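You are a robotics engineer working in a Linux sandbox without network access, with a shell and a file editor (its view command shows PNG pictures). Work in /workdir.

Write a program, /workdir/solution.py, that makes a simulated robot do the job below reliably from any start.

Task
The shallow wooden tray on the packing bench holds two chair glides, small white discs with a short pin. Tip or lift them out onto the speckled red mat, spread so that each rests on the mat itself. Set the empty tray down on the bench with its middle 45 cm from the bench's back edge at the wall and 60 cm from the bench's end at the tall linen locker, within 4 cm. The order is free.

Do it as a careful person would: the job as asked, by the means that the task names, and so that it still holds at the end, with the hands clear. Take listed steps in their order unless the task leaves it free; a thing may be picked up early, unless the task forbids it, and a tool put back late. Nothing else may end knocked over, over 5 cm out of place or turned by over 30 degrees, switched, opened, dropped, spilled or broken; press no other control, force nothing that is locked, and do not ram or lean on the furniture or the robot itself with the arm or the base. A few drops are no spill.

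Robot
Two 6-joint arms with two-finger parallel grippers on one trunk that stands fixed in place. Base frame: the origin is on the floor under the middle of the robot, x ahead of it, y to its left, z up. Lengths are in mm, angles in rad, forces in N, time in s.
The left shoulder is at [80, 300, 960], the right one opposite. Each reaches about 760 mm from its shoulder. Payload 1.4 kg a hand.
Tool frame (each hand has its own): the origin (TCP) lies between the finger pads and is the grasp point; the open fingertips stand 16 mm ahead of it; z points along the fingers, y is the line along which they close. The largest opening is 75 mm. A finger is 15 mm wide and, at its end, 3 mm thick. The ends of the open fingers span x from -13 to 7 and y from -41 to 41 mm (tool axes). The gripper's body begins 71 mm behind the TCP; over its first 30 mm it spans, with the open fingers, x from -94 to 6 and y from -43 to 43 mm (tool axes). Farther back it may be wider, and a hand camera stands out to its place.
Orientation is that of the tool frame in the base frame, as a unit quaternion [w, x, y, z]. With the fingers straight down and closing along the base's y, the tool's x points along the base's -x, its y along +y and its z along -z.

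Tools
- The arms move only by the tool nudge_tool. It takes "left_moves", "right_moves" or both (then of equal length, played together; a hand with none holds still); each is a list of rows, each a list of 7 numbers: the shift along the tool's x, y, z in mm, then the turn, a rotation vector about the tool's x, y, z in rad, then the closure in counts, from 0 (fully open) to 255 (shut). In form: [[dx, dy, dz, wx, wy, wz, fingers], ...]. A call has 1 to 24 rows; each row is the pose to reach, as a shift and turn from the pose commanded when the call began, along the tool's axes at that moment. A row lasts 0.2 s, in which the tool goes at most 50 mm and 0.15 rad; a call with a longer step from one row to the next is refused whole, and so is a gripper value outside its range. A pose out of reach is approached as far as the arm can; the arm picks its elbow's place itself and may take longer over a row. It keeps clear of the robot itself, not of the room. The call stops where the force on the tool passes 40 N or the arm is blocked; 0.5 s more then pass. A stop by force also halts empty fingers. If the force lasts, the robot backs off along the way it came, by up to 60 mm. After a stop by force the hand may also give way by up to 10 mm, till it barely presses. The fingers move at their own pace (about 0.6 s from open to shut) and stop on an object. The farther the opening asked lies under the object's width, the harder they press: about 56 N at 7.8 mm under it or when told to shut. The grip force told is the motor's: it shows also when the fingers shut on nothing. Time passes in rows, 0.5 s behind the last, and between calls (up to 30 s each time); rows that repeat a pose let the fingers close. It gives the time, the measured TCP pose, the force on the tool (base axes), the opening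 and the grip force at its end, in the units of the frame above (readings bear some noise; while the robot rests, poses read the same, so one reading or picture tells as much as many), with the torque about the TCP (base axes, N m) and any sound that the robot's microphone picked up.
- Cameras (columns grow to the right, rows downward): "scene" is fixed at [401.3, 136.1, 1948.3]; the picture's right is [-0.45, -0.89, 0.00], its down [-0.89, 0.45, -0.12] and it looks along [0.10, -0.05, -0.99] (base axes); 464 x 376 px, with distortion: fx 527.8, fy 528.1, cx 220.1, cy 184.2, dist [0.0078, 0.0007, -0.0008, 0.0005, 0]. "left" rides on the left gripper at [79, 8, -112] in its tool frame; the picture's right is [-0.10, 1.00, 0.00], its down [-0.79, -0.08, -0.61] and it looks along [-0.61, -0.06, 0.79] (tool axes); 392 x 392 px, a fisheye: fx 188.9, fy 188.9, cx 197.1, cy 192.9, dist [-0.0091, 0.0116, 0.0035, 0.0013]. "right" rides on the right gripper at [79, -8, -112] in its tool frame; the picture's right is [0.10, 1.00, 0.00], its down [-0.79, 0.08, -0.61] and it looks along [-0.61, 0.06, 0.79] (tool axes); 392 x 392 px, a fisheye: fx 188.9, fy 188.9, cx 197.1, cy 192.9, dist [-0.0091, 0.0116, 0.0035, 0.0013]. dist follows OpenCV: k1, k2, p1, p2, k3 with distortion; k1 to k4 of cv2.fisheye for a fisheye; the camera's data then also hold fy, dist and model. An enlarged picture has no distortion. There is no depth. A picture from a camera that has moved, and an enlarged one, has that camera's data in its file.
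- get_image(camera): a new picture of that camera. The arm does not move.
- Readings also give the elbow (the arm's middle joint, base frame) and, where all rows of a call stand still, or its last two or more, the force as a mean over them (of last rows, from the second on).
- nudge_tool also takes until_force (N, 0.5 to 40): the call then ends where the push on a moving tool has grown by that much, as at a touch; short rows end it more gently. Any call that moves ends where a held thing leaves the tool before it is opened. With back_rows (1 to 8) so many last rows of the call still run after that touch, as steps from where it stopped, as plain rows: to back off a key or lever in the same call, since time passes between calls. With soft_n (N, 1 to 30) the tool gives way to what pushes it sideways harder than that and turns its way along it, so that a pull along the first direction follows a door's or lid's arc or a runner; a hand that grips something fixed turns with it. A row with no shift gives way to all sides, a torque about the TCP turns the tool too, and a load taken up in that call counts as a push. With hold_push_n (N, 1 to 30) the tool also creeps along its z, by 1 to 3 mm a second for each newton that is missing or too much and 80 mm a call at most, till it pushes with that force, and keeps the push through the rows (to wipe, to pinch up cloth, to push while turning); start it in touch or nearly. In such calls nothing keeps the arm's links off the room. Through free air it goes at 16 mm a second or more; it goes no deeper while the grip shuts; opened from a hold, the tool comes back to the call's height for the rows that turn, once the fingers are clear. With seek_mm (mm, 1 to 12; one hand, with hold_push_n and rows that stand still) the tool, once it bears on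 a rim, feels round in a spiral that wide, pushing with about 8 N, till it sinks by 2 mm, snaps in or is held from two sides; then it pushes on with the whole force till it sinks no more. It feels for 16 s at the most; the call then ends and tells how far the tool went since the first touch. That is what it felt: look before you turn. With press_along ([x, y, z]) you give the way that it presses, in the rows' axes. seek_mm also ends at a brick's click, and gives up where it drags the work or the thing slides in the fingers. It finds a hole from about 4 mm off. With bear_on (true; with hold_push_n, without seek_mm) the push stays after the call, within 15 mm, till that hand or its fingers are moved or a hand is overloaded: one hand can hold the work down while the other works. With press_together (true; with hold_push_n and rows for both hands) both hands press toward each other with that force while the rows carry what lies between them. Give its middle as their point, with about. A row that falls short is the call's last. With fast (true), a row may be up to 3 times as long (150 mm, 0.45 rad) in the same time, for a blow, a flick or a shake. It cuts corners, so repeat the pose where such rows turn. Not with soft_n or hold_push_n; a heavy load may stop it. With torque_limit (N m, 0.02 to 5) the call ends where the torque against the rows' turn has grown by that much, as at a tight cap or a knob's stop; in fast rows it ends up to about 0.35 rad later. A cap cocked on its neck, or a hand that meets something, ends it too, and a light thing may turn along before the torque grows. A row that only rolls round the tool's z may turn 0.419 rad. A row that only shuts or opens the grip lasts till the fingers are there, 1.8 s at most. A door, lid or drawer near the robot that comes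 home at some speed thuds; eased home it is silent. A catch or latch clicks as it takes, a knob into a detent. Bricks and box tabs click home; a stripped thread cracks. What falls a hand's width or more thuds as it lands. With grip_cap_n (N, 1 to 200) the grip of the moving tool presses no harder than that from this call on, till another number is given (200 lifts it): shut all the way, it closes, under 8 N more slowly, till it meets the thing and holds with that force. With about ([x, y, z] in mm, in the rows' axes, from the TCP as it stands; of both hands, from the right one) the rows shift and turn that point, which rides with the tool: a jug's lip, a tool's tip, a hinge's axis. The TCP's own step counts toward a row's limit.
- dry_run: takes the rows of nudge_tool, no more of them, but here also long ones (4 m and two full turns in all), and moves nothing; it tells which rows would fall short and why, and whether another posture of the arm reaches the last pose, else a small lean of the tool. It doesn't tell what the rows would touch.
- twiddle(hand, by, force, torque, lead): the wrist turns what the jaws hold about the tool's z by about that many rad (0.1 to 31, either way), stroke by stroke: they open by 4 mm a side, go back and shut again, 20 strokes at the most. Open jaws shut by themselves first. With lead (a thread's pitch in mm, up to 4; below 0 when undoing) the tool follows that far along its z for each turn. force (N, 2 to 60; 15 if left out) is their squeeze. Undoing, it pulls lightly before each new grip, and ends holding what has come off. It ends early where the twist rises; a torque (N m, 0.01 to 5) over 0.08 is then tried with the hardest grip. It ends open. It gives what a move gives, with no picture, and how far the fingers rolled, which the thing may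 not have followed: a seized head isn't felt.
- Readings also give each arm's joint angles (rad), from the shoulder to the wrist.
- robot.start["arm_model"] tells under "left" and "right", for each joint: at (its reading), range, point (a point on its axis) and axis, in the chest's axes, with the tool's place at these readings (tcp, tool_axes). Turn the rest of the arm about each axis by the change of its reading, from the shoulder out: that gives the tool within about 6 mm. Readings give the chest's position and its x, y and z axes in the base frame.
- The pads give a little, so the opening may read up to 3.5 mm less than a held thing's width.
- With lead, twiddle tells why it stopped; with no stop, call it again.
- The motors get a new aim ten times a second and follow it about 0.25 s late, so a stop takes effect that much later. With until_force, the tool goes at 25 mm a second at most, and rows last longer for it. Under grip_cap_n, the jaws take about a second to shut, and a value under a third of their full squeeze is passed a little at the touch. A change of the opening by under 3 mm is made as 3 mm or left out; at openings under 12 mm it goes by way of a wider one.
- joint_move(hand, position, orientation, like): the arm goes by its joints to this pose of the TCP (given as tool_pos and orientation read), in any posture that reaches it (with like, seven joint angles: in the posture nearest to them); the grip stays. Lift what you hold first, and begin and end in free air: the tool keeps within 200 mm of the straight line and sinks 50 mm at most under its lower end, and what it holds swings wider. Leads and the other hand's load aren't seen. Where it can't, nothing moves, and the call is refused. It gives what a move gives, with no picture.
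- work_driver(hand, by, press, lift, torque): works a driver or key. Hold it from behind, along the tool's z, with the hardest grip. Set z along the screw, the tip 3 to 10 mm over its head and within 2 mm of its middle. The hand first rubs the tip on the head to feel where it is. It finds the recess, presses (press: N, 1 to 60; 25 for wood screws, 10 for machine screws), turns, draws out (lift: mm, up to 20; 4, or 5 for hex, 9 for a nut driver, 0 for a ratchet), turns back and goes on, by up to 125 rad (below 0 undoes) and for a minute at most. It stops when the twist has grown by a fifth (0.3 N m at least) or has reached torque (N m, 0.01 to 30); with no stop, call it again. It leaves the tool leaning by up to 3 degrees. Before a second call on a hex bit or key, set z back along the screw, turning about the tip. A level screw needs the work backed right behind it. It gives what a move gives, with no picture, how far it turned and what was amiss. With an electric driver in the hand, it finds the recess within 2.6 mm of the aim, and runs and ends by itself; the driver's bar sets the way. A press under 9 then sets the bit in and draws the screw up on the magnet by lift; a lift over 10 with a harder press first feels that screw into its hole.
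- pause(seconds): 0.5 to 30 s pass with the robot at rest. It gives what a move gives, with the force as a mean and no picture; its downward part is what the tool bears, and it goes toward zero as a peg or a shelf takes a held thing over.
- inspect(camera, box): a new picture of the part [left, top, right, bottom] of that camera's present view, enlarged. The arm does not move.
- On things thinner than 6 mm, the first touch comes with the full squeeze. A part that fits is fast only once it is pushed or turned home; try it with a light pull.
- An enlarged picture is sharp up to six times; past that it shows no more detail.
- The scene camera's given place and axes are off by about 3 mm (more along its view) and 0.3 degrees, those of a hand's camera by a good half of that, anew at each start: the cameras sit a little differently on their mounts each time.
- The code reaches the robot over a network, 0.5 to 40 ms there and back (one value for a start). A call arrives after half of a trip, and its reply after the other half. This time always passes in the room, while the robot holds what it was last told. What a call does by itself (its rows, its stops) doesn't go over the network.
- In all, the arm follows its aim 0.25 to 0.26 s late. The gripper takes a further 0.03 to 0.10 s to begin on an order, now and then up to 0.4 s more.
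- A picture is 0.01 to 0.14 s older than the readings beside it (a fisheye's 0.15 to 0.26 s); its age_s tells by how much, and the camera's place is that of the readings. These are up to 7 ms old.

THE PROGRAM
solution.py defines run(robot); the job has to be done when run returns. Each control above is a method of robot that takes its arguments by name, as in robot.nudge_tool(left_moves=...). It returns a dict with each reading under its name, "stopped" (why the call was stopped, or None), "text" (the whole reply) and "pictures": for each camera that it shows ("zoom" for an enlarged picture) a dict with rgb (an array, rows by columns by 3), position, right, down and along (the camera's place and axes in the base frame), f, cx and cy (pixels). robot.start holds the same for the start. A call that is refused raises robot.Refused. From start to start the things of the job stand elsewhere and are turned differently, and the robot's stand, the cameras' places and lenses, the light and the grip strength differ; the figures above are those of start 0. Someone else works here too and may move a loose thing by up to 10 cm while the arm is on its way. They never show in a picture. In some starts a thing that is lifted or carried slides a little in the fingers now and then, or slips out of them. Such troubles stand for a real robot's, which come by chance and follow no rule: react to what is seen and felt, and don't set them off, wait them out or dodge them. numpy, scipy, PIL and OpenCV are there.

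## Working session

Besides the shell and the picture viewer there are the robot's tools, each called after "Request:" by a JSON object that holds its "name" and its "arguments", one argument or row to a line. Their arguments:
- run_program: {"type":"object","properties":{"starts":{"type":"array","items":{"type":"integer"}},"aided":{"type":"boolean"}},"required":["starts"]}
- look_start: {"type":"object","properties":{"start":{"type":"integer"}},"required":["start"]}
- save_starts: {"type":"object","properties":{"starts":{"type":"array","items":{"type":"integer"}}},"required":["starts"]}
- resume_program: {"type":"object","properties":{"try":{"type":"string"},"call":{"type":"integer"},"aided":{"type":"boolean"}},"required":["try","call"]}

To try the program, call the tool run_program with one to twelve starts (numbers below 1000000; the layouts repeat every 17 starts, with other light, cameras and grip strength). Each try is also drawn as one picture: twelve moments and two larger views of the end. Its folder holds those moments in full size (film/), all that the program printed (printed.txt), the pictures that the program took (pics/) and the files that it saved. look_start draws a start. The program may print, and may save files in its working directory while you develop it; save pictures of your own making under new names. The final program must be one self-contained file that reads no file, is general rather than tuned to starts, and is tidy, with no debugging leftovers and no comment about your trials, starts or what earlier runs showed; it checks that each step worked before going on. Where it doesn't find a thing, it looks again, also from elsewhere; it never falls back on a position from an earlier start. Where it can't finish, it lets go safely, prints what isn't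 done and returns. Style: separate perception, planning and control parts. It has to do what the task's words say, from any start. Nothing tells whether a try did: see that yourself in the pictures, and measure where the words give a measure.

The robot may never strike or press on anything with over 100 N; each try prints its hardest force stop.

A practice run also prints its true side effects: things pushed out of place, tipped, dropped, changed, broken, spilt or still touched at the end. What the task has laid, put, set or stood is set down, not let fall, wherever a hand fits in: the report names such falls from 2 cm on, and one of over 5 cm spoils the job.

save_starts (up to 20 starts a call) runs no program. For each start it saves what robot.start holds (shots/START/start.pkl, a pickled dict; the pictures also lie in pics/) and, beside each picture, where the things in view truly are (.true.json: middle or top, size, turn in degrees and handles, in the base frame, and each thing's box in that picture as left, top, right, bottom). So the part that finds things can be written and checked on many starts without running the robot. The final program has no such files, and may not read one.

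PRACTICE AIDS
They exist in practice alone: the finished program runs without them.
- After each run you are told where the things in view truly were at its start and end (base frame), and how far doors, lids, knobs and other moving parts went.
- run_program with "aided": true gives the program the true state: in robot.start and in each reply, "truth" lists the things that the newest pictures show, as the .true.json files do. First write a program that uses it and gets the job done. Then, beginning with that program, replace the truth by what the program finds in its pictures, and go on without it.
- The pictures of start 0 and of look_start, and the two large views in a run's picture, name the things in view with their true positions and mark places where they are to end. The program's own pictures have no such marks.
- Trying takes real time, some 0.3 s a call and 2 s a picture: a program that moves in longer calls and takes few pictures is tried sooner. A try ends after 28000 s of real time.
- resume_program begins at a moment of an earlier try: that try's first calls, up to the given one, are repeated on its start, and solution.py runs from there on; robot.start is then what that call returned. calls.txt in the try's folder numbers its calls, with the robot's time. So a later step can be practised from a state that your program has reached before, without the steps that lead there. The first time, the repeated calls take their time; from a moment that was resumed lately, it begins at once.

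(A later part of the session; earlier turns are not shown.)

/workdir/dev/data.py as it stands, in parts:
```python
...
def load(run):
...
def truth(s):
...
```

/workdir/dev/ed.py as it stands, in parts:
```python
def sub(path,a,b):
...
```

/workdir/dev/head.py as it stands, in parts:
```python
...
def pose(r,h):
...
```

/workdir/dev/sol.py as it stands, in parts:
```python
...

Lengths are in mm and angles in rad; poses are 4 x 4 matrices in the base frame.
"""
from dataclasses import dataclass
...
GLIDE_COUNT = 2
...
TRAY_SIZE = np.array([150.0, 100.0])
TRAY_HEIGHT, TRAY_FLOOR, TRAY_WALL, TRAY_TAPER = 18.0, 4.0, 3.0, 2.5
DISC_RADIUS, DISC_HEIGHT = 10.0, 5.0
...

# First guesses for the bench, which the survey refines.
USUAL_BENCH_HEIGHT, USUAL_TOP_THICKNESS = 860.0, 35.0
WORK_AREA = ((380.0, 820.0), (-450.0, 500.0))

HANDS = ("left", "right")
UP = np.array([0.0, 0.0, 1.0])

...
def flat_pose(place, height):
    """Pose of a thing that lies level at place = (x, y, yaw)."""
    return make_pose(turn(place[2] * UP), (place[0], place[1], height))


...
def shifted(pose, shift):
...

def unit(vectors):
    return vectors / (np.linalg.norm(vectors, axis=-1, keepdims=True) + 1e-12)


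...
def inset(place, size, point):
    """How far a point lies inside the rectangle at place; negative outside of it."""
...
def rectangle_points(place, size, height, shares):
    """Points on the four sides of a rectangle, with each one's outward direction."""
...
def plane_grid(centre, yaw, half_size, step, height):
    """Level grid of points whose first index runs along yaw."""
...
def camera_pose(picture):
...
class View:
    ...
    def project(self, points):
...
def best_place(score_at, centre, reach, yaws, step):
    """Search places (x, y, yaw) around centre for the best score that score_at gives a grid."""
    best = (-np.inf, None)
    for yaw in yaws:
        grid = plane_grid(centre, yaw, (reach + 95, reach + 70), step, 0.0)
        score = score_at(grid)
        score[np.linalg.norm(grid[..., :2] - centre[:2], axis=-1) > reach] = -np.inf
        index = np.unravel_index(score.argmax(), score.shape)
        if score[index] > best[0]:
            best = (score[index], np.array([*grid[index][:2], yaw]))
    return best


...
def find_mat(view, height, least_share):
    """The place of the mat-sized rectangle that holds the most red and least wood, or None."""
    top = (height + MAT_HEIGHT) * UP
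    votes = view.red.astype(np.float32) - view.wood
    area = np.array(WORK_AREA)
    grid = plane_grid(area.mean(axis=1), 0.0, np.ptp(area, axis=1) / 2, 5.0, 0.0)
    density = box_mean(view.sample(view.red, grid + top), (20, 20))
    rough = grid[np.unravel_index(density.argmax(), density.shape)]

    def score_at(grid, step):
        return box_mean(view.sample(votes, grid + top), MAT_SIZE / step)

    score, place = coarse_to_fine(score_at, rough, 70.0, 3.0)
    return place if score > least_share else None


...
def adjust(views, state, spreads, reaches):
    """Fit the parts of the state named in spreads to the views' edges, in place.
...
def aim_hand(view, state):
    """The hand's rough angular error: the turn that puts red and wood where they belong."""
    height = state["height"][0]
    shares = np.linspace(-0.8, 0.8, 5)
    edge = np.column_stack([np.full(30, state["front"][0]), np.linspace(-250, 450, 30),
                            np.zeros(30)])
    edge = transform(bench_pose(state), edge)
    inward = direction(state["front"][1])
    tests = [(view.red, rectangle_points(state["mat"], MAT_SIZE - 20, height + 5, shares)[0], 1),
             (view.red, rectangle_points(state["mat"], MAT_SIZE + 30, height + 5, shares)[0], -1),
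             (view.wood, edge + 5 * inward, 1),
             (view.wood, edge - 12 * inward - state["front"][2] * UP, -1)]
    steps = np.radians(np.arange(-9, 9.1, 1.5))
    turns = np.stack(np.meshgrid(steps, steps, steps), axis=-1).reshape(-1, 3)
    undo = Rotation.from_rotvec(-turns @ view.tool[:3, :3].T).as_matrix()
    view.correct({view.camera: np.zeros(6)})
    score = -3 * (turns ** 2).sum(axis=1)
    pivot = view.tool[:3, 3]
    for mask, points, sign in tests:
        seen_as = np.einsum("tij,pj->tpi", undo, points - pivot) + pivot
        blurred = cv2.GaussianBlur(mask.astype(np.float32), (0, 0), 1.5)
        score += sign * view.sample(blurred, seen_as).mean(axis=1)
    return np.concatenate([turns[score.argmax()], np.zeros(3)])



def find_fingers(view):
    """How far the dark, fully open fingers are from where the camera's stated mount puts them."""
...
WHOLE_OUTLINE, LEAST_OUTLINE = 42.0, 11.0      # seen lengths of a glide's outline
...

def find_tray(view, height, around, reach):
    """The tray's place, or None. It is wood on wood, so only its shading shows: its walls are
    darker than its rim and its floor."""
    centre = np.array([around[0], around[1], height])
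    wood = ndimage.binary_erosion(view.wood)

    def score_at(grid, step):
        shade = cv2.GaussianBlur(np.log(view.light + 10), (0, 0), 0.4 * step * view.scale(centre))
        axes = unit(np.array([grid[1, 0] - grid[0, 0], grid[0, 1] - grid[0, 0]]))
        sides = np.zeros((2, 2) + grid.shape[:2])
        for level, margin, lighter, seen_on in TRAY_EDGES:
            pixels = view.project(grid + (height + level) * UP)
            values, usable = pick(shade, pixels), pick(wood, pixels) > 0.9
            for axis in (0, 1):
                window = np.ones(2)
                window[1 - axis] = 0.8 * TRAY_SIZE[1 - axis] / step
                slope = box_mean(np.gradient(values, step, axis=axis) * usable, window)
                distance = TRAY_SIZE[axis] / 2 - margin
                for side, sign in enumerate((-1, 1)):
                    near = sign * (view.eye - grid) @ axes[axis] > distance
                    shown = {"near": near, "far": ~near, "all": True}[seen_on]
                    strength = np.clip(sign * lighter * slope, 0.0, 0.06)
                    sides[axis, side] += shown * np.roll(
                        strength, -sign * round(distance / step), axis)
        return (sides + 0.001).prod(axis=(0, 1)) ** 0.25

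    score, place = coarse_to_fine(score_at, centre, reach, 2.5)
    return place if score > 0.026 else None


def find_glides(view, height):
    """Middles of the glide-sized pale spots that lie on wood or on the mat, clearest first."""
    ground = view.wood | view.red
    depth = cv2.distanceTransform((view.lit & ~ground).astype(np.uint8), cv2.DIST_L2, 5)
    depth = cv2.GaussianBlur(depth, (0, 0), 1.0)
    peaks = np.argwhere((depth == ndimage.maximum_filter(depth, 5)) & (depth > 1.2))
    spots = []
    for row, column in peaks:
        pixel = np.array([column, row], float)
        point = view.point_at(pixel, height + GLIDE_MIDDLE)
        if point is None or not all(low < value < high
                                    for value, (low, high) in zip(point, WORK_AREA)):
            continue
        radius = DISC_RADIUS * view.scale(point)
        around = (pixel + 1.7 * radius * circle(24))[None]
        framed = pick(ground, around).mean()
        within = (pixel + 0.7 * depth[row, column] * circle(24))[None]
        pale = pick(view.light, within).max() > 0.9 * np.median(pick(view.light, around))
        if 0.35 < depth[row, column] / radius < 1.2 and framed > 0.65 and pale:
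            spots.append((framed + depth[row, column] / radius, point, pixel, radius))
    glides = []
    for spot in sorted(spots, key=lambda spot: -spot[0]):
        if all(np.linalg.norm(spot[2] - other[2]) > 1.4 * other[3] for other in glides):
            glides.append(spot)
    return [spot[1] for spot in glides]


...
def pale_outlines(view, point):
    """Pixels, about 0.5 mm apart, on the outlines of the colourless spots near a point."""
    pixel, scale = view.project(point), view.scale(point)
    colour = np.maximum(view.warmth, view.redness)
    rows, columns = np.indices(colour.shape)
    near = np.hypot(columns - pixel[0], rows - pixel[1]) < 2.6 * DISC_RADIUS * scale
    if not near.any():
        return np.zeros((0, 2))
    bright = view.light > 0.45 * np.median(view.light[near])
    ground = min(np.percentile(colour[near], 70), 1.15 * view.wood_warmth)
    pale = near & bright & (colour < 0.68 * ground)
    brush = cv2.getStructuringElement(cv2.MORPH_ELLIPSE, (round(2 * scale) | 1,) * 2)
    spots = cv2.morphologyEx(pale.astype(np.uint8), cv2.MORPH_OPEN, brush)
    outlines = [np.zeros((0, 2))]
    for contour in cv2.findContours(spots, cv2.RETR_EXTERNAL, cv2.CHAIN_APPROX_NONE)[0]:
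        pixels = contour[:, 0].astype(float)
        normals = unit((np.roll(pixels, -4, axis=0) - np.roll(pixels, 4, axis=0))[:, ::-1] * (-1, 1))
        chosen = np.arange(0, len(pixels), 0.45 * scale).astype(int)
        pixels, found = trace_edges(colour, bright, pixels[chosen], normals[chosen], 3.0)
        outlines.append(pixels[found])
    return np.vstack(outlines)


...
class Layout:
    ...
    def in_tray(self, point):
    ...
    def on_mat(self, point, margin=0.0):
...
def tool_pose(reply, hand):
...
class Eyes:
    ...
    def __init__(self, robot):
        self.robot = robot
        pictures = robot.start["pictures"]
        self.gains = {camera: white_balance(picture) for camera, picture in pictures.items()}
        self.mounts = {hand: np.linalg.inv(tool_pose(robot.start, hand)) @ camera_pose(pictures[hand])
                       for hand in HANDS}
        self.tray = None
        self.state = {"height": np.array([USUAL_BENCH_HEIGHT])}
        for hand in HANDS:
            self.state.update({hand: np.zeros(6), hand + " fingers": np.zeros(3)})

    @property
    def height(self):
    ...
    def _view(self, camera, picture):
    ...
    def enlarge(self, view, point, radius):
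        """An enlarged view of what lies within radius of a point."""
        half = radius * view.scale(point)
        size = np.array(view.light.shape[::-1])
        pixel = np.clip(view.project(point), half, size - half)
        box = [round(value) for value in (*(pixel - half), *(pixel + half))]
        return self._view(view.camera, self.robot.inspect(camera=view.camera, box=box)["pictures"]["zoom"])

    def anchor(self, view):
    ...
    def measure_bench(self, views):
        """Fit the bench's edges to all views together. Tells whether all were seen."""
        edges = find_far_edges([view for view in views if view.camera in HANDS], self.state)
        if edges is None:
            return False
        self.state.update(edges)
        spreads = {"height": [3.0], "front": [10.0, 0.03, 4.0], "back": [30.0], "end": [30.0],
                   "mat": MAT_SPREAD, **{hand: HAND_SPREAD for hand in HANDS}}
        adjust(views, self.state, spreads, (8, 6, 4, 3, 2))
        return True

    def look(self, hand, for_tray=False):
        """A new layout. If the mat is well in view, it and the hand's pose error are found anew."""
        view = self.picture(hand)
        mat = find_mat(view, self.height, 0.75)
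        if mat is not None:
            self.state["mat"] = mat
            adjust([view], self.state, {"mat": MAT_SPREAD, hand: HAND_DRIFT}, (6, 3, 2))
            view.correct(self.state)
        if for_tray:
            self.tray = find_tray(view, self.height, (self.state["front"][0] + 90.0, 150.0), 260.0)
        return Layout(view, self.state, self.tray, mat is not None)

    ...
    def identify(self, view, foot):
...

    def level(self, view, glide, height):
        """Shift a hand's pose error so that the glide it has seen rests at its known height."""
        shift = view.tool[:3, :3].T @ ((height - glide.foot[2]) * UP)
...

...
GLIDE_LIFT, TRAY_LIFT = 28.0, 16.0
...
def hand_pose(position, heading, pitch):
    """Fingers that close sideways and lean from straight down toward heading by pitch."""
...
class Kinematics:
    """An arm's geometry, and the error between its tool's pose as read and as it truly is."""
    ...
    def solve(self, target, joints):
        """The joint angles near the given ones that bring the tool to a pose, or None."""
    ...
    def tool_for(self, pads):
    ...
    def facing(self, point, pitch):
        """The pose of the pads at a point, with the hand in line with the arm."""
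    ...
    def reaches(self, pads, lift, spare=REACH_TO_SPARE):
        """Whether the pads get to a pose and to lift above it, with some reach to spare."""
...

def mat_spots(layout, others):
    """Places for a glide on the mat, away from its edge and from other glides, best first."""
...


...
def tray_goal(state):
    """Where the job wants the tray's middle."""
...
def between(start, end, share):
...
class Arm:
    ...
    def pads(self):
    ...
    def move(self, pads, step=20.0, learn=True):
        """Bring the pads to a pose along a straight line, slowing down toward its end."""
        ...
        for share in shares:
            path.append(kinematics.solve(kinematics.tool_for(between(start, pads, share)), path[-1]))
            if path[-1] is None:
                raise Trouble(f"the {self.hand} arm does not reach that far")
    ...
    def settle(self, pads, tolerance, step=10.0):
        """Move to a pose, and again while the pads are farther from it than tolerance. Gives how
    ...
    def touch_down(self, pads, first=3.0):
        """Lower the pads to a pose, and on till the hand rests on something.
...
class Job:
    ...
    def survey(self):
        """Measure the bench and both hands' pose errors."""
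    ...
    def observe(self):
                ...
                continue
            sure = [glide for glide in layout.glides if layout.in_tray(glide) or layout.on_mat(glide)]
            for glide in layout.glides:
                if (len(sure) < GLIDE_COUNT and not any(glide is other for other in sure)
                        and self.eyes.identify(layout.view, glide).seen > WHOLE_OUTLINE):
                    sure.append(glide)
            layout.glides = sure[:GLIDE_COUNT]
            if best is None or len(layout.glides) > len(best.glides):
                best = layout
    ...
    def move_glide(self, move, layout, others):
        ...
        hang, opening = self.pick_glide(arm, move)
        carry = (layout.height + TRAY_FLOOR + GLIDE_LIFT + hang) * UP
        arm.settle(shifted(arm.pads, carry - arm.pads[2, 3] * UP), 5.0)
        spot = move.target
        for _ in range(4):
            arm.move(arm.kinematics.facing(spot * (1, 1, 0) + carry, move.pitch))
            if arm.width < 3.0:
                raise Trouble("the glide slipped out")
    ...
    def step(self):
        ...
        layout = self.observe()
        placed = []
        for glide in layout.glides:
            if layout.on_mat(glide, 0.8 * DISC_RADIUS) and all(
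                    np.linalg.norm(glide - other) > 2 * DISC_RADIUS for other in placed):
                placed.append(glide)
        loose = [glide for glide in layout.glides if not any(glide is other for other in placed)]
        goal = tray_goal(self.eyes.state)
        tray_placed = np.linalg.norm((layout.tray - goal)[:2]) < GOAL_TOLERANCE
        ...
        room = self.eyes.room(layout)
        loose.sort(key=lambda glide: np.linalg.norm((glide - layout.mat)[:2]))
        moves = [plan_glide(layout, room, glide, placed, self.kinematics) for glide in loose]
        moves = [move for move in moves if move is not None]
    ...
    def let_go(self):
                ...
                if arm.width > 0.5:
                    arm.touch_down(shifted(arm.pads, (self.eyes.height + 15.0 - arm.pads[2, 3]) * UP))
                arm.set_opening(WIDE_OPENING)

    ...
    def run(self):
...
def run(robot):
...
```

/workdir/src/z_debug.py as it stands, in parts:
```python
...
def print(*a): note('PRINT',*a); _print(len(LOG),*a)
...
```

View /workdir/runs/028_start55/film.png

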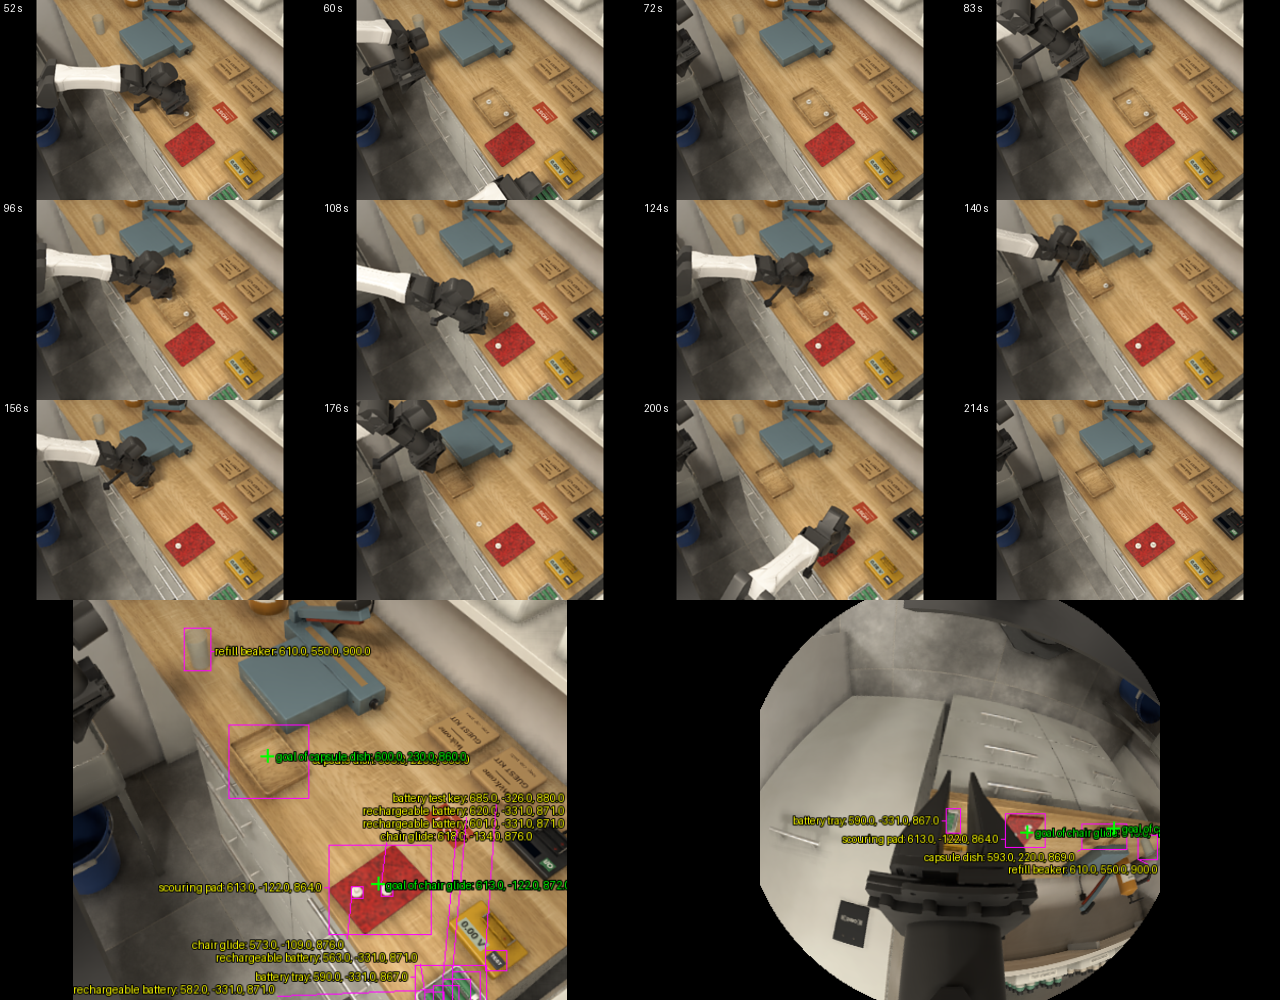

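```bash
cd /workdir/dev; cat > replay.py <<'E'
import pickle,numpy as np
class End(Exception): pass
class Replay:
    class Refused(Exception): pass
    def __init__(s,run):
        s.L=pickle.load(open(f'/workdir/runs/{run}/log.pkl','rb')); s.start=s.L[0][2]; s.i=0; s.truth={}
        s._t(s.start)
    def _t(s,r):
        for t in r.get('truth',[]): s.truth[t['name']]=t
    def __getattr__(s,name):
        def f(**k):
            s.i+=1
            if s.i>=len(s.L) or s.L[s.i][0]!=name: raise End(s.i)
            s._t(s.L[s.i][2])
            return s.L[s.i][2]
        return f
E
cat > t_wide.py <<'E'
import sys,time,glob,sol
from sol import *
from replay import *
from multiprocessing import Pool
np.set_printoptions(precision=1,suppress=True,linewidth=200)
def go(run):
    R=Replay(run); out=[]
    ft=sol.find_tray; c2f=sol.coarse_to_fine; S=[]
    def c(*a):
        r=c2f(*a); S.append(r); return r
    sol.coarse_to_fine=c
    def hook(view,height,around,reach):
        r=ft(view,height,around,reach); s0=S[-1][0]
        if reach>200:
            t=time.process_time(); w=ft(view,height,(600,25),480.); s1=S[-1][0]; t=time.process_time()-t
            true=np.array(R.truth['capsule dish']['centre'])
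            wood=view.wood.copy(); m=np.zeros(wood.shape,np.uint8)
            cv2.fillConvexPoly(m,cv2.convexHull(view.project(rectangle_points(np.array([*true[:2],np.pi/2]),TRAY_SIZE+40,870,np.array([-1,1.]))[0]).astype(np.int32)),1)
            view.wood=wood&(m==0); ft(view,height,(600,25),480.); s2,p2=S[-1]; view.wood=wood
            out.append('%s %.0f/%.0f e%.0f other %.0f %s'%(view.camera[0],s0*1e3,s1*1e3,-1 if w is None else np.linalg.norm(w[:2]-true[:2]),s2*1e3,p2[:2].round().astype(int).tolist()))
        return r
    sol.find_tray=hook
    try: Job(R).run()
    except End as e: out.append('END %s'%e)
    sol.find_tray=ft; sol.coarse_to_fine=c2f
    return run+' '+' | '.join(out)
runs=[d.split('/')[-1] for d in sorted(glob.glob('/workdir/runs/026*')+glob.glob('/workdir/runs/028*')+glob.glob('/workdir/runs/025*'))]
sol.print=lambda *a:None
with Pool(4) as p:
    for l in p.imap(go,runs): print(l)
E
nproc; time python t_wide.py
```

```text
2
025_start264 l 54/54 e6 other 22 [841, 181] | END 21
025_start55 l 45/45 e3 other 15 [900, -208] | END 21
025_start56 l 54/55 e7 other 21 [885, 66] | END 21
026_start55 l 42/42 e4 other 17 [944, 52] | l 42/42 e4 other 15 [930, -98] | l 39/39 e4 other 18 [896, -214] | l 42/42 e3 other 16 [901, -210] | l 52/51 e4 other 16 [898, 45]
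026_start61 l 45/45 e7 other 19 [945, 105] | l 44/44 e5 other 20 [925, 104] | l 46/46 e5 other 15 [942, 106] | l 43/43 e7 other 17 [944, 106] | l 56/56 e4 other 17 [945, 105]
026_start67 l 50/50 e4 other 17 [850, 60] | l 52/51 e4 other 17 [851, 61] | l 51/51 e4 other 17 [850, 59] | l 51/51 e4 other 17 [851, 59] | l 47/47 e5 other 17 [851, 60]
026_start72 l 50/50 e6 other 20 [928, -94] | l 48/48 e6 other 18 [930, -92] | l 49/49 e5 other 17 [906, -94] | l 59/59 e7 other 19 [931, -92]
026_start73 l 40/40 e8 other 15 [881, 65] | l 38/38 e8 other 15 [882, 64] | l 40/40 e7 other 15 [850, 62] | l 41/41 e8 other 15 [883, 64] | l 45/45 e12 other 15 [883, 63]
026_start78 l 48/48 e8 other 18 [940, 111] | l 44/44 e8 other 17 [873, -139] | l 42/42 e8 other 17 [922, 111] | l 42/42 e8 other 17 [922, 111] | l 40/40 e8 other 20 [888, -47] | l 61/61 e8 other 18 [940, 111]
026_start89 l 45/45 e3 other 20 [926, -95] | l 45/45 e3 other 17 [928, -94] | l 45/45 e3 other 18 [927, 52] | l 46/46 e3 other 18 [927, -95] | l 58/58 e2 other 18 [931, -95]
026_start95 l 43/43 e6 other 16 [955, 100] | l 44/44 e5 other 17 [895, -58] | l 40/40 e5 other 16 [910, -175] | l 40/40 e5 other 14 [897, -169] | l 43/43 e6 other 17 [912, -176] | l 42/42 e10 other 15 [909, -175]
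028_start55 l 41/41 e3 other 17 [943, 53] | l 41/41 e4 other 15 [894, -100] | l 53/53 e4 other 17 [899, -213] | l 52/52 e3 other 16 [897, -211] | l 53/52 e1 other 17 [882, -224]
real	2m51.519s
user	5m20.770s
sys	0m4.756s
```

```bash
cd /workdir/dev; cat > t_agree.py <<'E'
import sys,time,glob,sol
from sol import *
from replay import *
from multiprocessing import Pool
np.set_printoptions(precision=1,suppress=True,linewidth=200)
def go(run):
    R=Replay(run); out=[]
    ad=sol.adjust
    def c(*a):
        r=ad(*a); out.append(r); return r
    sol.adjust=c
    J=Job(R)
    try:
        J.survey(); b=R.truth['packing bench']['top']; out.append((tray_goal(J.eyes.state)-(b[0]-20,b[1]+130,860)).round())
    except End as e: out.append('END %s'%e)
    sol.adjust=ad
    return run+' '+' '.join(map(str,out))
runs=[d.split('/')[-1] for d in sorted(glob.glob('/workdir/runs/02[2-6]*'))]
with Pool(2) as p:
    for l in p.imap(go,runs): print(l)
E
time python t_agree.py; awk 'length>100{print FILENAME": "FNR": "length}' ../src/[a-y]*.py; python -m pyflakes sol.py 2>&1 | head; for w in $(grep -ohE "\b[A-Z][A-Z_]{2,}\b" sol.py | sort -u); do c=$(grep -cw $w sol.py); [ $c -lt 2 ] && echo $w; done; for w in $(grep -oP "def \K\w+" sol.py | sort -u); do c=$(grep -cw $w sol.py); [ $c -lt 2 ] && echo $w; done
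```

```text
022_start43 [95] [96] [81] [130, 163, 145] [6. 1. 6.]
022_start45 [80] [89] [77] [89, 159, 148] [-5. -4.  8.]
022_start46 [88] [98] [85] [90, 168, 147] [ -5. -11.   1.]
022_start47 [88] [86] [62] [101, 163, 146] [-6.  4.  1.]
022_start48 [98] [97] [77] [130, 161, 145] [2. 3. 1.]
022_start49 [91] [97] [78] [136, 163, 143] [-9.  2.  3.]
023_start201 [77] [85] [66] [94, 162, 144] [-3. -2.  3.]
023_start211 [71] [95] [80] [149, 133] [18.  7.  1.]
023_start214 [79] [86] [59] [85, 168, 140] [14.  6. -1.]
023_start232 [82] [86] [68] [107, 164, 146] [-7.  1. -2.]
023_start234 [95] [98] [72] [125, 163, 144] [ 1. 15. -1.]
023_start264 [82] [98] [79] [86, 165, 147] [-6. -3.  6.]
024_start211 [71] [94] [80] [149, 133] [19.  8.  1.]
024_start264 [82] [92] [80] [85, 166, 147] [-6. -3.  6.]
024_start51 [69] [95] [69] [129, 163, 143] [ 0.  1. -2.]
024_start53 [75] [92] [74] [104, 159, 143] [  7. -18.   2.]
025_start264 [84] [96] [80] [84, 164, 147] [-6. -2.  6.]
025_start55 [97] [98] [85] [128, 162, 142] [-3. -5.  3.]
025_start56 [83] [98] [81] [104, 166, 147] [1. 5. 6.]
026_start55 [97] [98] [85] [128, 162, 146] [-3. -5.  3.]
026_start61 [98] [98] [84] [146, 167, 141] [-3. -5.  4.]
026_start67 [90] [96] [73] [150, 162, 143] [-2.  2.  1.]
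026_start72 [78] [84] [74] [90, 163, 143] [0. 4. 1.]
026_start73 [98] [96] [81] [122, 165, 146] [-3.  3.  5.]
026_start78 [85] [94] [85] [87, 168, 144] [-8.  0.  7.]
026_start89 [97] [98] [84] [141, 159, 145] [-4.  0.  2.]
026_start95 [98] [98] [85] [167, 143] [ 8. -2. -1.]
../src/d_things.py: 120: 101
../src/d_things.py: 244: 102
../src/d_things.py: 269: 107
../src/f_control.py: 72: 101
../src/g_job.py: 67: 102
../src/g_job.py: 209: 102
python3.13: No module named pyflakes
BORDER_CONSTANT
CHAIN_APPROX_NONE
INTER_LINEAR
MORPH_ELLIPSE
MORPH_OPEN
RETR_EXTERNAL
real	0m18.328s
user	0m33.525s
sys	0m0.516s
```

```bash
cd /workdir/dev; cat > /tmp/x.py <<'E'
from ed import *
# work area
sub('a_head.py','''# First guesses for the bench, which the survey refines.
USUAL_BENCH_HEIGHT, USUAL_TOP_THICKNESS = 860.0, 35.0
WORK_AREA = ((380.0, 820.0), (-450.0, 500.0))
''','''# First guesses for the bench, which the survey refines.
USUAL_BENCH_HEIGHT, USUAL_TOP_THICKNESS = 860.0, 35.0

# The rectangle in front of the robot in which things are looked for.
WORK_AREA, WORK_SIZE = np.array([600.0, 25.0, 0.0]), np.array([440.0, 950.0])
''')
sub('a_head.py','''Lengths are in mm and angles in rad; poses are 4 x 4 matrices in the base frame.
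''','''The robot first measures the bench and its hands' pose errors. Then it looks, does the next thing
that is still to do, and looks again, until it sees the whole job done.

Lengths are in mm and angles in rad. A pose is a 4 x 4 matrix in the base frame; a place is the
(x, y, yaw) of a thing that lies level.
''')
sub('a_head.py','''"""Pose of a thing that lies level at place = (x, y, yaw)."""''','''"""Pose of a thing that lies at a place."""''')
sub('c_survey.py','''    area = np.array(WORK_AREA)
    grid = plane_grid(area.mean(axis=1), 0.0, np.ptp(area, axis=1) / 2, 5.0, 0.0)
''','''    grid = plane_grid(WORK_AREA, 0.0, WORK_SIZE / 2, 5.0, 0.0)
''')
sub('c_survey.py','''    return np.concatenate([turns[score.argmax()], np.zeros(3)])



''','''    return np.concatenate([turns[score.argmax()], np.zeros(3)])


''')
sub('c_survey.py','''"""Search places (x, y, yaw) around centre for the best score that score_at gives a grid."""''','''"""Search the places around centre for the best score that score_at gives a grid."""''')
sub('d_things.py','''        area = np.array(WORK_AREA)
        grid = plane_grid(area.mean(axis=1), 0.0, np.ptp(area, axis=1) / 2, self.STEP,
                          layout.height)
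''','''        grid = plane_grid(WORK_AREA, 0.0, WORK_SIZE / 2, self.STEP, layout.height)
''')
sub('d_things.py','''        if point is None or not all(low < value < high
                                    for value, (low, high) in zip(point, WORK_AREA)):
''','''        if point is None or inset(WORK_AREA, WORK_SIZE, point) < 0:
''')
sub('d_things.py','''def find_tray(view, height, around, reach):''','''def find_tray(view, height, around=WORK_AREA, reach=WORK_SIZE[1] / 2):''')
sub('d_things.py','''    return place if score > 0.026 else None''','''    return place if score > 0.026 and inset(WORK_AREA, WORK_SIZE, place) > 0 else None''')
sub('d_things.py','''find_tray(view, self.height, (self.state["front"][0] + 90.0, 150.0), 260.0)''','''find_tray(view, self.height)''')
sub('d_things.py','''        normals = unit((np.roll(pixels, -4, axis=0) - np.roll(pixels, 4, axis=0))[:, ::-1] * (-1, 1))
''','''        tangents = np.roll(pixels, -4, axis=0) - np.roll(pixels, 4, axis=0)
        normals = unit(tangents[:, ::-1] * (-1, 1))
''')
sub('d_things.py','''        self.mounts = {hand: np.linalg.inv(tool_pose(robot.start, hand)) @ camera_pose(pictures[hand])
                       for hand in HANDS}
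        self.tray = None
        self.state = {"height": np.array([USUAL_BENCH_HEIGHT])}
        for hand in HANDS:
''','''        self.tray = None
        self.mounts, self.state = {}, {"height": np.array([USUAL_BENCH_HEIGHT])}
        for hand in HANDS:
            tool = tool_pose(robot.start, hand)
            self.mounts[hand] = np.linalg.inv(tool) @ camera_pose(pictures[hand])
''')
sub('d_things.py','''        return self._view(view.camera, self.robot.inspect(camera=view.camera, box=box)["pictures"]["zoom"])
''','''        reply = self.robot.inspect(camera=view.camera, box=box)
        return self._view(view.camera, reply["pictures"]["zoom"])
''')
sub('d_things.py','''        """Fit the bench's edges to all views together. Tells whether all were seen."""''','''        """Fit the bench's edges to all views together. Tells whether the hands' views agree."""''')
sub('d_things.py','''        adjust(views, self.state, spreads, (8, 6, 4, 3, 2))
        return True
''','''        agreeing = adjust(views, self.state, spreads, (8, 6, 4, 3, 2))
        return all(count > 60 for view, count in zip(views, agreeing) if view.camera in HANDS)
''')
sub('f_control.py','''            path.append(kinematics.solve(kinematics.tool_for(between(start, pads, share)), path[-1]))
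''','''            tool = kinematics.tool_for(between(start, pads, share))
            path.append(kinematics.solve(tool, path[-1]))
''')
sub('g_job.py','''            sure = [glide for glide in layout.glides if layout.in_tray(glide) or layout.on_mat(glide)]
            for glide in layout.glides:
                if (len(sure) < GLIDE_COUNT and not any(glide is other for other in sure)
                        and self.eyes.identify(layout.view, glide).seen > WHOLE_OUTLINE):
                    sure.append(glide)
            layout.glides = sure[:GLIDE_COUNT]
''','''            layout.glides = self.eyes.sure_glides(layout)
''')
sub('d_things.py','''    def level(self, view''','''    def sure_glides(self, layout):
        """The glides in the tray and on the mat; for those missing there, spots elsewhere that a
        close view confirms."""
        sure, doubtful = [], []
        for glide in layout.glides:
            (sure if layout.in_tray(glide) or layout.on_mat(glide) else doubtful).append(glide)
        for glide in doubtful:
            if len(sure) < GLIDE_COUNT and self.identify(layout.view, glide).seen > WHOLE_OUTLINE:
                sure.append(glide)
        return sure[:GLIDE_COUNT]

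    def level(self, view''')
sub('g_job.py','''        placed = []
        for glide in layout.glides:
            if layout.on_mat(glide, 0.8 * DISC_RADIUS) and all(
                    np.linalg.norm(glide - other) > 2 * DISC_RADIUS for other in placed):
                placed.append(glide)
        loose = [glide for glide in layout.glides if not any(glide is other for other in placed)]
''','''        placed, loose = sort_glides(layout)
''')
sub('g_job.py','''        loose.sort(key=lambda glide: np.linalg.norm((glide - layout.mat)[:2]))
''','')
sub('e_plan.py','''def mat_spots(layout, others):''','''def sort_glides(layout):
    """The glides that rest on the mat, each by itself, and the others, nearest to it first."""
    placed, loose = [], []
    for glide in layout.glides:
        apart = all(np.linalg.norm(glide - other) > 2 * DISC_RADIUS for other in placed)
        (placed if apart and layout.on_mat(glide, 0.8 * DISC_RADIUS) else loose).append(glide)
    return placed, sorted(loose, key=lambda glide: np.linalg.norm((glide - layout.mat)[:2]))


def mat_spots(layout, others):''')
sub('g_job.py','''                    arm.touch_down(shifted(arm.pads, (self.eyes.height + 15.0 - arm.pads[2, 3]) * UP))
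''','''                    arm.touch_down(at_height(arm.pads, self.eyes.height + 15.0))
''')
sub('g_job.py','''        carry = (layout.height + TRAY_FLOOR + GLIDE_LIFT + hang) * UP
        arm.settle(shifted(arm.pads, carry - arm.pads[2, 3] * UP), 5.0)
''','''        carry = layout.height + TRAY_FLOOR + GLIDE_LIFT + hang
        arm.settle(at_height(arm.pads, carry), 5.0)
''')
sub('g_job.py','''            arm.move(arm.kinematics.facing(spot * (1, 1, 0) + carry, move.pitch))
''','''            arm.move(at_height(arm.kinematics.facing(spot, move.pitch), carry))
''')
sub('a_head.py','''def unit(vectors):''','''def at_height(pose, height):
    return shifted(pose, (height - pose[2, 3]) * UP)


def unit(vectors):''')
E
PYTHONPATH=$PYTHONPATH:. python /tmp/x.py; ./build.sh; awk 'length>100{print FILENAME": "FNR": "length}' ../src/[a-y]*.py; cat ../src/g_job.py; grep -n -B3 -A1 "^# -----" sol.py | head -60
```

```text
# ---------------------------------------------------------------------------------------------
# The job
# ---------------------------------------------------------------------------------------------

# Poses from which a hand overlooks the bench: hand, position, heading, pitch.
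VIEWPOINTS = (("left", (470.0, 120.0, 1130.0), -0.25, 0.6),
              ("right", (470.0, -150.0, 1130.0), 0.3, 0.6),
              ("left", (500.0, 230.0, 1110.0), -0.15, 0.55),
              ("right", (450.0, -60.0, 1110.0), 0.4, 0.6))
MOST_STEPS = 16
GOAL_TOLERANCE = 25.0
NARROW_OPENING, WIDE_OPENING = 15.0, 36.0
GRIP_DEPTHS = (0.0, -3.5, 3.5)                 # of the pads past a glide's middle, miss by miss


class Job:
    def __init__(self, robot):
        self.robot = robot
        self.eyes = Eyes(robot)
        self.arms = {hand: Arm(robot, hand, self.eyes.state) for hand in HANDS}
        self.kinematics = [arm.kinematics for arm in self.arms.values()]
        self.usual_errors = {}
        self.troubles = self.misses = 0
        self.undone = ["the bench has not been measured"]

    def use(self, hand):
        """The arm of that name, with the other one out of its way."""
        for arm in self.arms.values():
            if arm.hand != hand:
                arm.park()
        return self.arms[hand]

    def overlook(self, viewpoint):
        hand, *pose = viewpoint
        self.use(hand).swing_to(hand_pose(*pose))
        return hand

    def survey(self):
        """Measure the bench and both hands' pose errors."""
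        eyes = self.eyes
        for arm in self.arms.values():
            arm.park()
        scene = eyes.picture("scene")
        views = [scene] if eyes.anchor(scene) else []
        for viewpoints in (VIEWPOINTS[1::-1], VIEWPOINTS[:1:-1]):
            for viewpoint in viewpoints:
                view = eyes.picture(self.overlook(viewpoint))
                if views or eyes.anchor(view):
                    eyes.calibrate(view)
                    views.append(view)
            if views and eyes.measure_bench(views):
                self.usual_errors = {hand: eyes.state[hand] for hand in HANDS}
                return
        raise Trouble("the mat or the bench's edges are not to be seen")

    def observe(self):
        """Look, from elsewhere if need be, till the tray and both glides are seen."""
        best = None
        for viewpoint in VIEWPOINTS:
            hand = self.overlook(viewpoint)
            self.eyes.state[hand] = self.usual_errors[hand]
            layout = self.eyes.look(hand, for_tray=True)
            if layout.tray is None or not layout.shows_mat:
                continue
            layout.glides = self.eyes.sure_glides(layout)
            if best is None or len(layout.glides) > len(best.glides):
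                best = layout
            if len(best.glides) == GLIDE_COUNT:
                break
        if best is None:
            raise Trouble("the tray or the mat is not to be seen")
        self.eyes.tray = best.tray
        return best

    def pick_glide(self, arm, move):
        """Grip an upright glide by its pin, any other by its disc. Gives the height of the pads
        over its foot, and the opening that frees it."""
        arm.opening = NARROW_OPENING
        above = move.source + 100.0 * UP - 30.0 * direction(move.heading)
        arm.move(hand_pose(above, move.heading, move.pitch), step=28.0)
        layout = self.eyes.look(arm.hand)
        near = [foot for foot in layout.glides if np.linalg.norm(foot - move.source) < 20.0]
        foot = min(near, key=lambda foot: np.linalg.norm(foot - move.source), default=move.source)
        glide = self.eyes.identify(layout.view, foot)
        if glide.seen < LEAST_OUTLINE:
            raise Trouble("the glide is no longer where it was")
        self.eyes.level(layout.view, glide, move.source[2])
        hang = PIN_MIDDLE if glide.upright else PADS_OVER_TIPS + 1.0
        opening = arm.opening = NARROW_OPENING if glide.upright else WIDE_OPENING
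        for _ in range(3):
            arm.move(hand_pose(glide.foot + 30.0 * UP, move.heading, move.pitch), step=14.0)
            expected, glide = glide, self.eyes.track(arm.hand, glide)
            if glide.seen < LEAST_OUTLINE or np.linalg.norm(glide.foot - expected.foot) > 6.0:
                raise Trouble("the glide is no longer under the fingers")
            miss = arm.pads[:3, 3] - glide.foot - 30.0 * UP
            if np.linalg.norm(miss[:2]) < 4.0 and abs(miss[2]) < 6.0:
                break
        depth = GRIP_DEPTHS[self.misses % len(GRIP_DEPTHS)] * direction(move.heading)
        grip = hand_pose(glide.foot + hang * UP + depth, move.heading, move.pitch)
        arm.move(grip, step=7.0, learn=False)
        leeway = 5.5 if glide.upright else MAT_HEIGHT + 2.0
        if (arm.pads - grip)[2, 3] > 3.0 and arm.touch_down(grip, first=1.0) > leeway:
            raise Trouble("a finger came down on something")
        arm.set_opening(0.0)
        if arm.width < 3.0:
            self.misses += 1
            raise Trouble("the fingers missed the glide")
        self.misses = 0
        return hang, opening

    def move_glide(self, move, layout, others):
        arm = self.use(move.hand)
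        hang, opening = self.pick_glide(arm, move)
        carry = layout.height + TRAY_FLOOR + GLIDE_LIFT + hang
        arm.settle(at_height(arm.pads, carry), 5.0)
        spot = move.target
        for _ in range(4):
            arm.move(at_height(arm.kinematics.facing(spot, move.pitch), carry))
            if arm.width < 3.0:
                raise Trouble("the glide slipped out")
            if not move.to_mat:
                break
            layout = self.eyes.look(arm.hand)
            spots, quality = mat_spots(layout, others + layout.glides_beside(arm.pads[:3, 3]))
            quality -= 0.5 * np.linalg.norm(spots - spot, axis=1)
            index = best_spot(arm.kinematics, move.pitch, spots, quality, spare=3.0)
            if index is None:
                raise Trouble("no free spot on the mat is in reach")
            spot = spots[index]
            if np.linalg.norm((spot - arm.pads[:3, 3])[:2]) < 15.0:
                break
        arm.touch_down(arm.kinematics.facing(spot + hang * UP, move.pitch))
        arm.set_opening(opening)
        arm.rise()

    def move_tray(self, move, layout):
        arm = self.use(move.hand)
        arm.opening = WIDE_OPENING
        tray = flat_pose(layout.tray, layout.height)
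        grip = tray @ move.grip
        inward = -direction(arm.kinematics.bearing(grip[:3, 3]))
        arm.move(shifted(grip, 80.0 * UP + 25.0 * inward), step=25.0)
        arm.move(shifted(grip, 35.0 * UP), step=20.0)
        if self.eyes.tray_shift(arm.hand) > 25.0:
            raise Trouble("the tray is no longer where it was")
        if arm.touch_down(grip) > TRAY_HEIGHT - TRAY_FLOOR:
            raise Trouble("a finger came down on the tray's rim")
        arm.set_opening(0.0)
        if arm.width < 0.5:
            raise Trouble("the fingers missed the tray's wall")
        hold = np.linalg.inv(tray) @ arm.pads
        for stop in move.stops:
            before = arm.pads
            miss = arm.settle(flat_pose(stop, layout.height + TRAY_LIFT) @ hold, 5.0, step=14.0)
            if arm.width < 0.5:
                raise Trouble("the tray slipped out")
            if miss > 10.0:
                arm.move(shifted(arm.pads, 30.0 * unit((before - arm.pads)[:3, 3] * (1, 1, 0))))
                raise Trouble("something is in the tray's way")
        arm.touch_down(flat_pose(move.stops[-1], layout.height) @ hold)
        arm.set_opening(NARROW_OPENING)
        arm.rise()

    def step(self):
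        """Look at the bench and do the next thing. Tells whether nothing was left to do."""
        self.let_go()
        if not self.usual_errors:
            self.survey()
        layout = self.observe()
        placed, loose = sort_glides(layout)
        goal = tray_goal(self.eyes.state)
        tray_placed = np.linalg.norm((layout.tray - goal)[:2]) < GOAL_TOLERANCE
        self.undone = [] if tray_placed else ["the tray is not in its place"]
        if len(placed) < GLIDE_COUNT:
            self.undone.append(f"only {len(placed)} of {GLIDE_COUNT} glides seen on the mat")
        if tray_placed and not loose:
            return True

        room = self.eyes.room(layout)
        moves = [plan_glide(layout, room, glide, placed, self.kinematics) for glide in loose]
        moves = [move for move in moves if move is not None]
        if moves:
            self.move_glide(moves[self.troubles // 2 % len(moves)], layout, placed)
        elif not tray_placed:
            # This also brings a glide nearer that lies out of reach in the tray.
            self.move_tray(plan_tray(layout, room, goal, self.kinematics), layout)
        else:
            raise Trouble("a glide lies out of reach")
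        return False

    def let_go(self):
        """Set down whatever a hand still holds, right where it is."""
        for arm in self.arms.values():
            if arm.opening == 0.0:
                if arm.width > 0.5:
                    arm.touch_down(at_height(arm.pads, self.eyes.height + 15.0))
                arm.set_opening(WIDE_OPENING)

    def attempt(self, action):
        """Run an action. Gives its result, or None if it did not work."""
        try:
            return action()
        except (Trouble, self.robot.Refused) as trouble:
            self.troubles += 1
            print("Trouble:", trouble)
            return None

    def run(self):
        for _ in range(MOST_STEPS):
            if self.attempt(self.step):
                break
        self.attempt(self.let_go)
        for arm in self.arms.values():
            self.attempt(arm.park)
        print("Not done: " + "; ".join(self.undone) if self.undone else "Done.")


def run(robot):
    Job(robot).run()
45-    """A step did not work."""
46-
47-
48:# ---------------------------------------------------------------------------------------------
49-# Geometry
50:# ---------------------------------------------------------------------------------------------
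51-
--
127-    return transform(flat_pose((centre[0], centre[1], yaw), height), local)
128-
129-
130:# ---------------------------------------------------------------------------------------------
131-# Perception: pictures
132:# ---------------------------------------------------------------------------------------------
133-
--
250-    return pixels + offsets[4 + best, None] * normals, found
251-
252-
253:# ---------------------------------------------------------------------------------------------
254-# Perception: bench, mat and hand poses
--
257-# thickness), its "back" edge and its "end" at the locker in the bench's axes, the "mat"
258-# (x, y, yaw), each hand's pose error (rotation vector and shift in the tool's axes), and how far
259-# its "fingers" are from where its camera expects them.
260:# ---------------------------------------------------------------------------------------------
261-
--
494-        shift = least_squares(residuals, shift).x
495-    return shift
496-
497:# ---------------------------------------------------------------------------------------------
498-# Perception: tray, glides and free room
499:# ---------------------------------------------------------------------------------------------
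500-
--
713-        return ndimage.map_coordinates(self.distances, index, order=1)
714-
715-
716:# ---------------------------------------------------------------------------------------------
717-# Perception: the cameras
718:# ---------------------------------------------------------------------------------------------
719-
--
836-        return fit_glide(view, pale_outlines(view, middle), glide, (2.5, 2.5, 2.5))
837-
838-
839:# ---------------------------------------------------------------------------------------------
840-# Planning
841:# ---------------------------------------------------------------------------------------------
842-
--
1041-    raise Trouble("the tray stands out of reach")
1042-
1043-
1044:# ---------------------------------------------------------------------------------------------
1045-# Control
1046:# ---------------------------------------------------------------------------------------------
1047-
--
```

```bash
cd /workdir/dev; python notes.py 026_start78 55 80 | grep -E "PLAN|T [0-9]|track|Trouble" | cut -c1-150; cat > t_cover.py <<'E'
import pickle,numpy as np,types
from sol import *
L=pickle.load(open('/workdir/runs/025_start55/log.pkl','rb')); s=L[0][2]
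st={'left':np.zeros(6),'right':np.zeros(6),'left fingers':np.zeros(3),'right fingers':np.zeros(3)}
K=Kinematics(s,'left',st)
def ok(x,y,offs,spare,lift,pitch=50):
    for off in offs:
        g=hand_pose((x-off,y+73.5,869),0.0,np.radians(pitch))
        if K.reaches(g,lift,spare): return True
    return False
for y in (-40,0,40,80,120,160,200):
    row=[]
    for offs,spare,lift,p in (((0,),12,30,50),((30,),12,30,50),((38,),0,20,50),((38,),0,20,55)):
        row.append(max([x for x in range(500,800,4) if ok(x,y,offs,spare,lift,p)],default=0))
    print(y,row)
E
python t_cover.py
```

```text
     T 55 ('cap', 650, 87, 869, 90, 0) ('cha', 620, -74, 876, 78, 0) ('cha', 653, 119, 894, 92, 2) ('sco', 662, -95, 865, 173, 0)
     T 56 ('cha', 563, -5, 899, 77, 2)
     T 57 ('cha', 566, -7, 868, 77, 2)
     T 58 ('cha', 565, -7, 867, 77, 0)
     T 60 ('cha', 565, -6, 867, 77, 0)
66: PLAN right 44 [559.6 -5.6 867. ] [ 654.8 -109.3 876. ] True
     T 73 ('cha', 557, 93, 867, 79, 0)
75: track [556.9 -6.3 867. ] -> [556.9 -6.3 867. ] [ 0.3 -1. ] 0.0
75: PRINT Trouble: the glide is no longer under the fingers
-40 [652, 684, 708, 728]
0 [676, 704, 728, 752]
40 [692, 720, 744, 768]
80 [704, 736, 760, 780]
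120 [716, 744, 768, 788]
160 [720, 752, 776, 796]
200 [724, 756, 776, 796]
```

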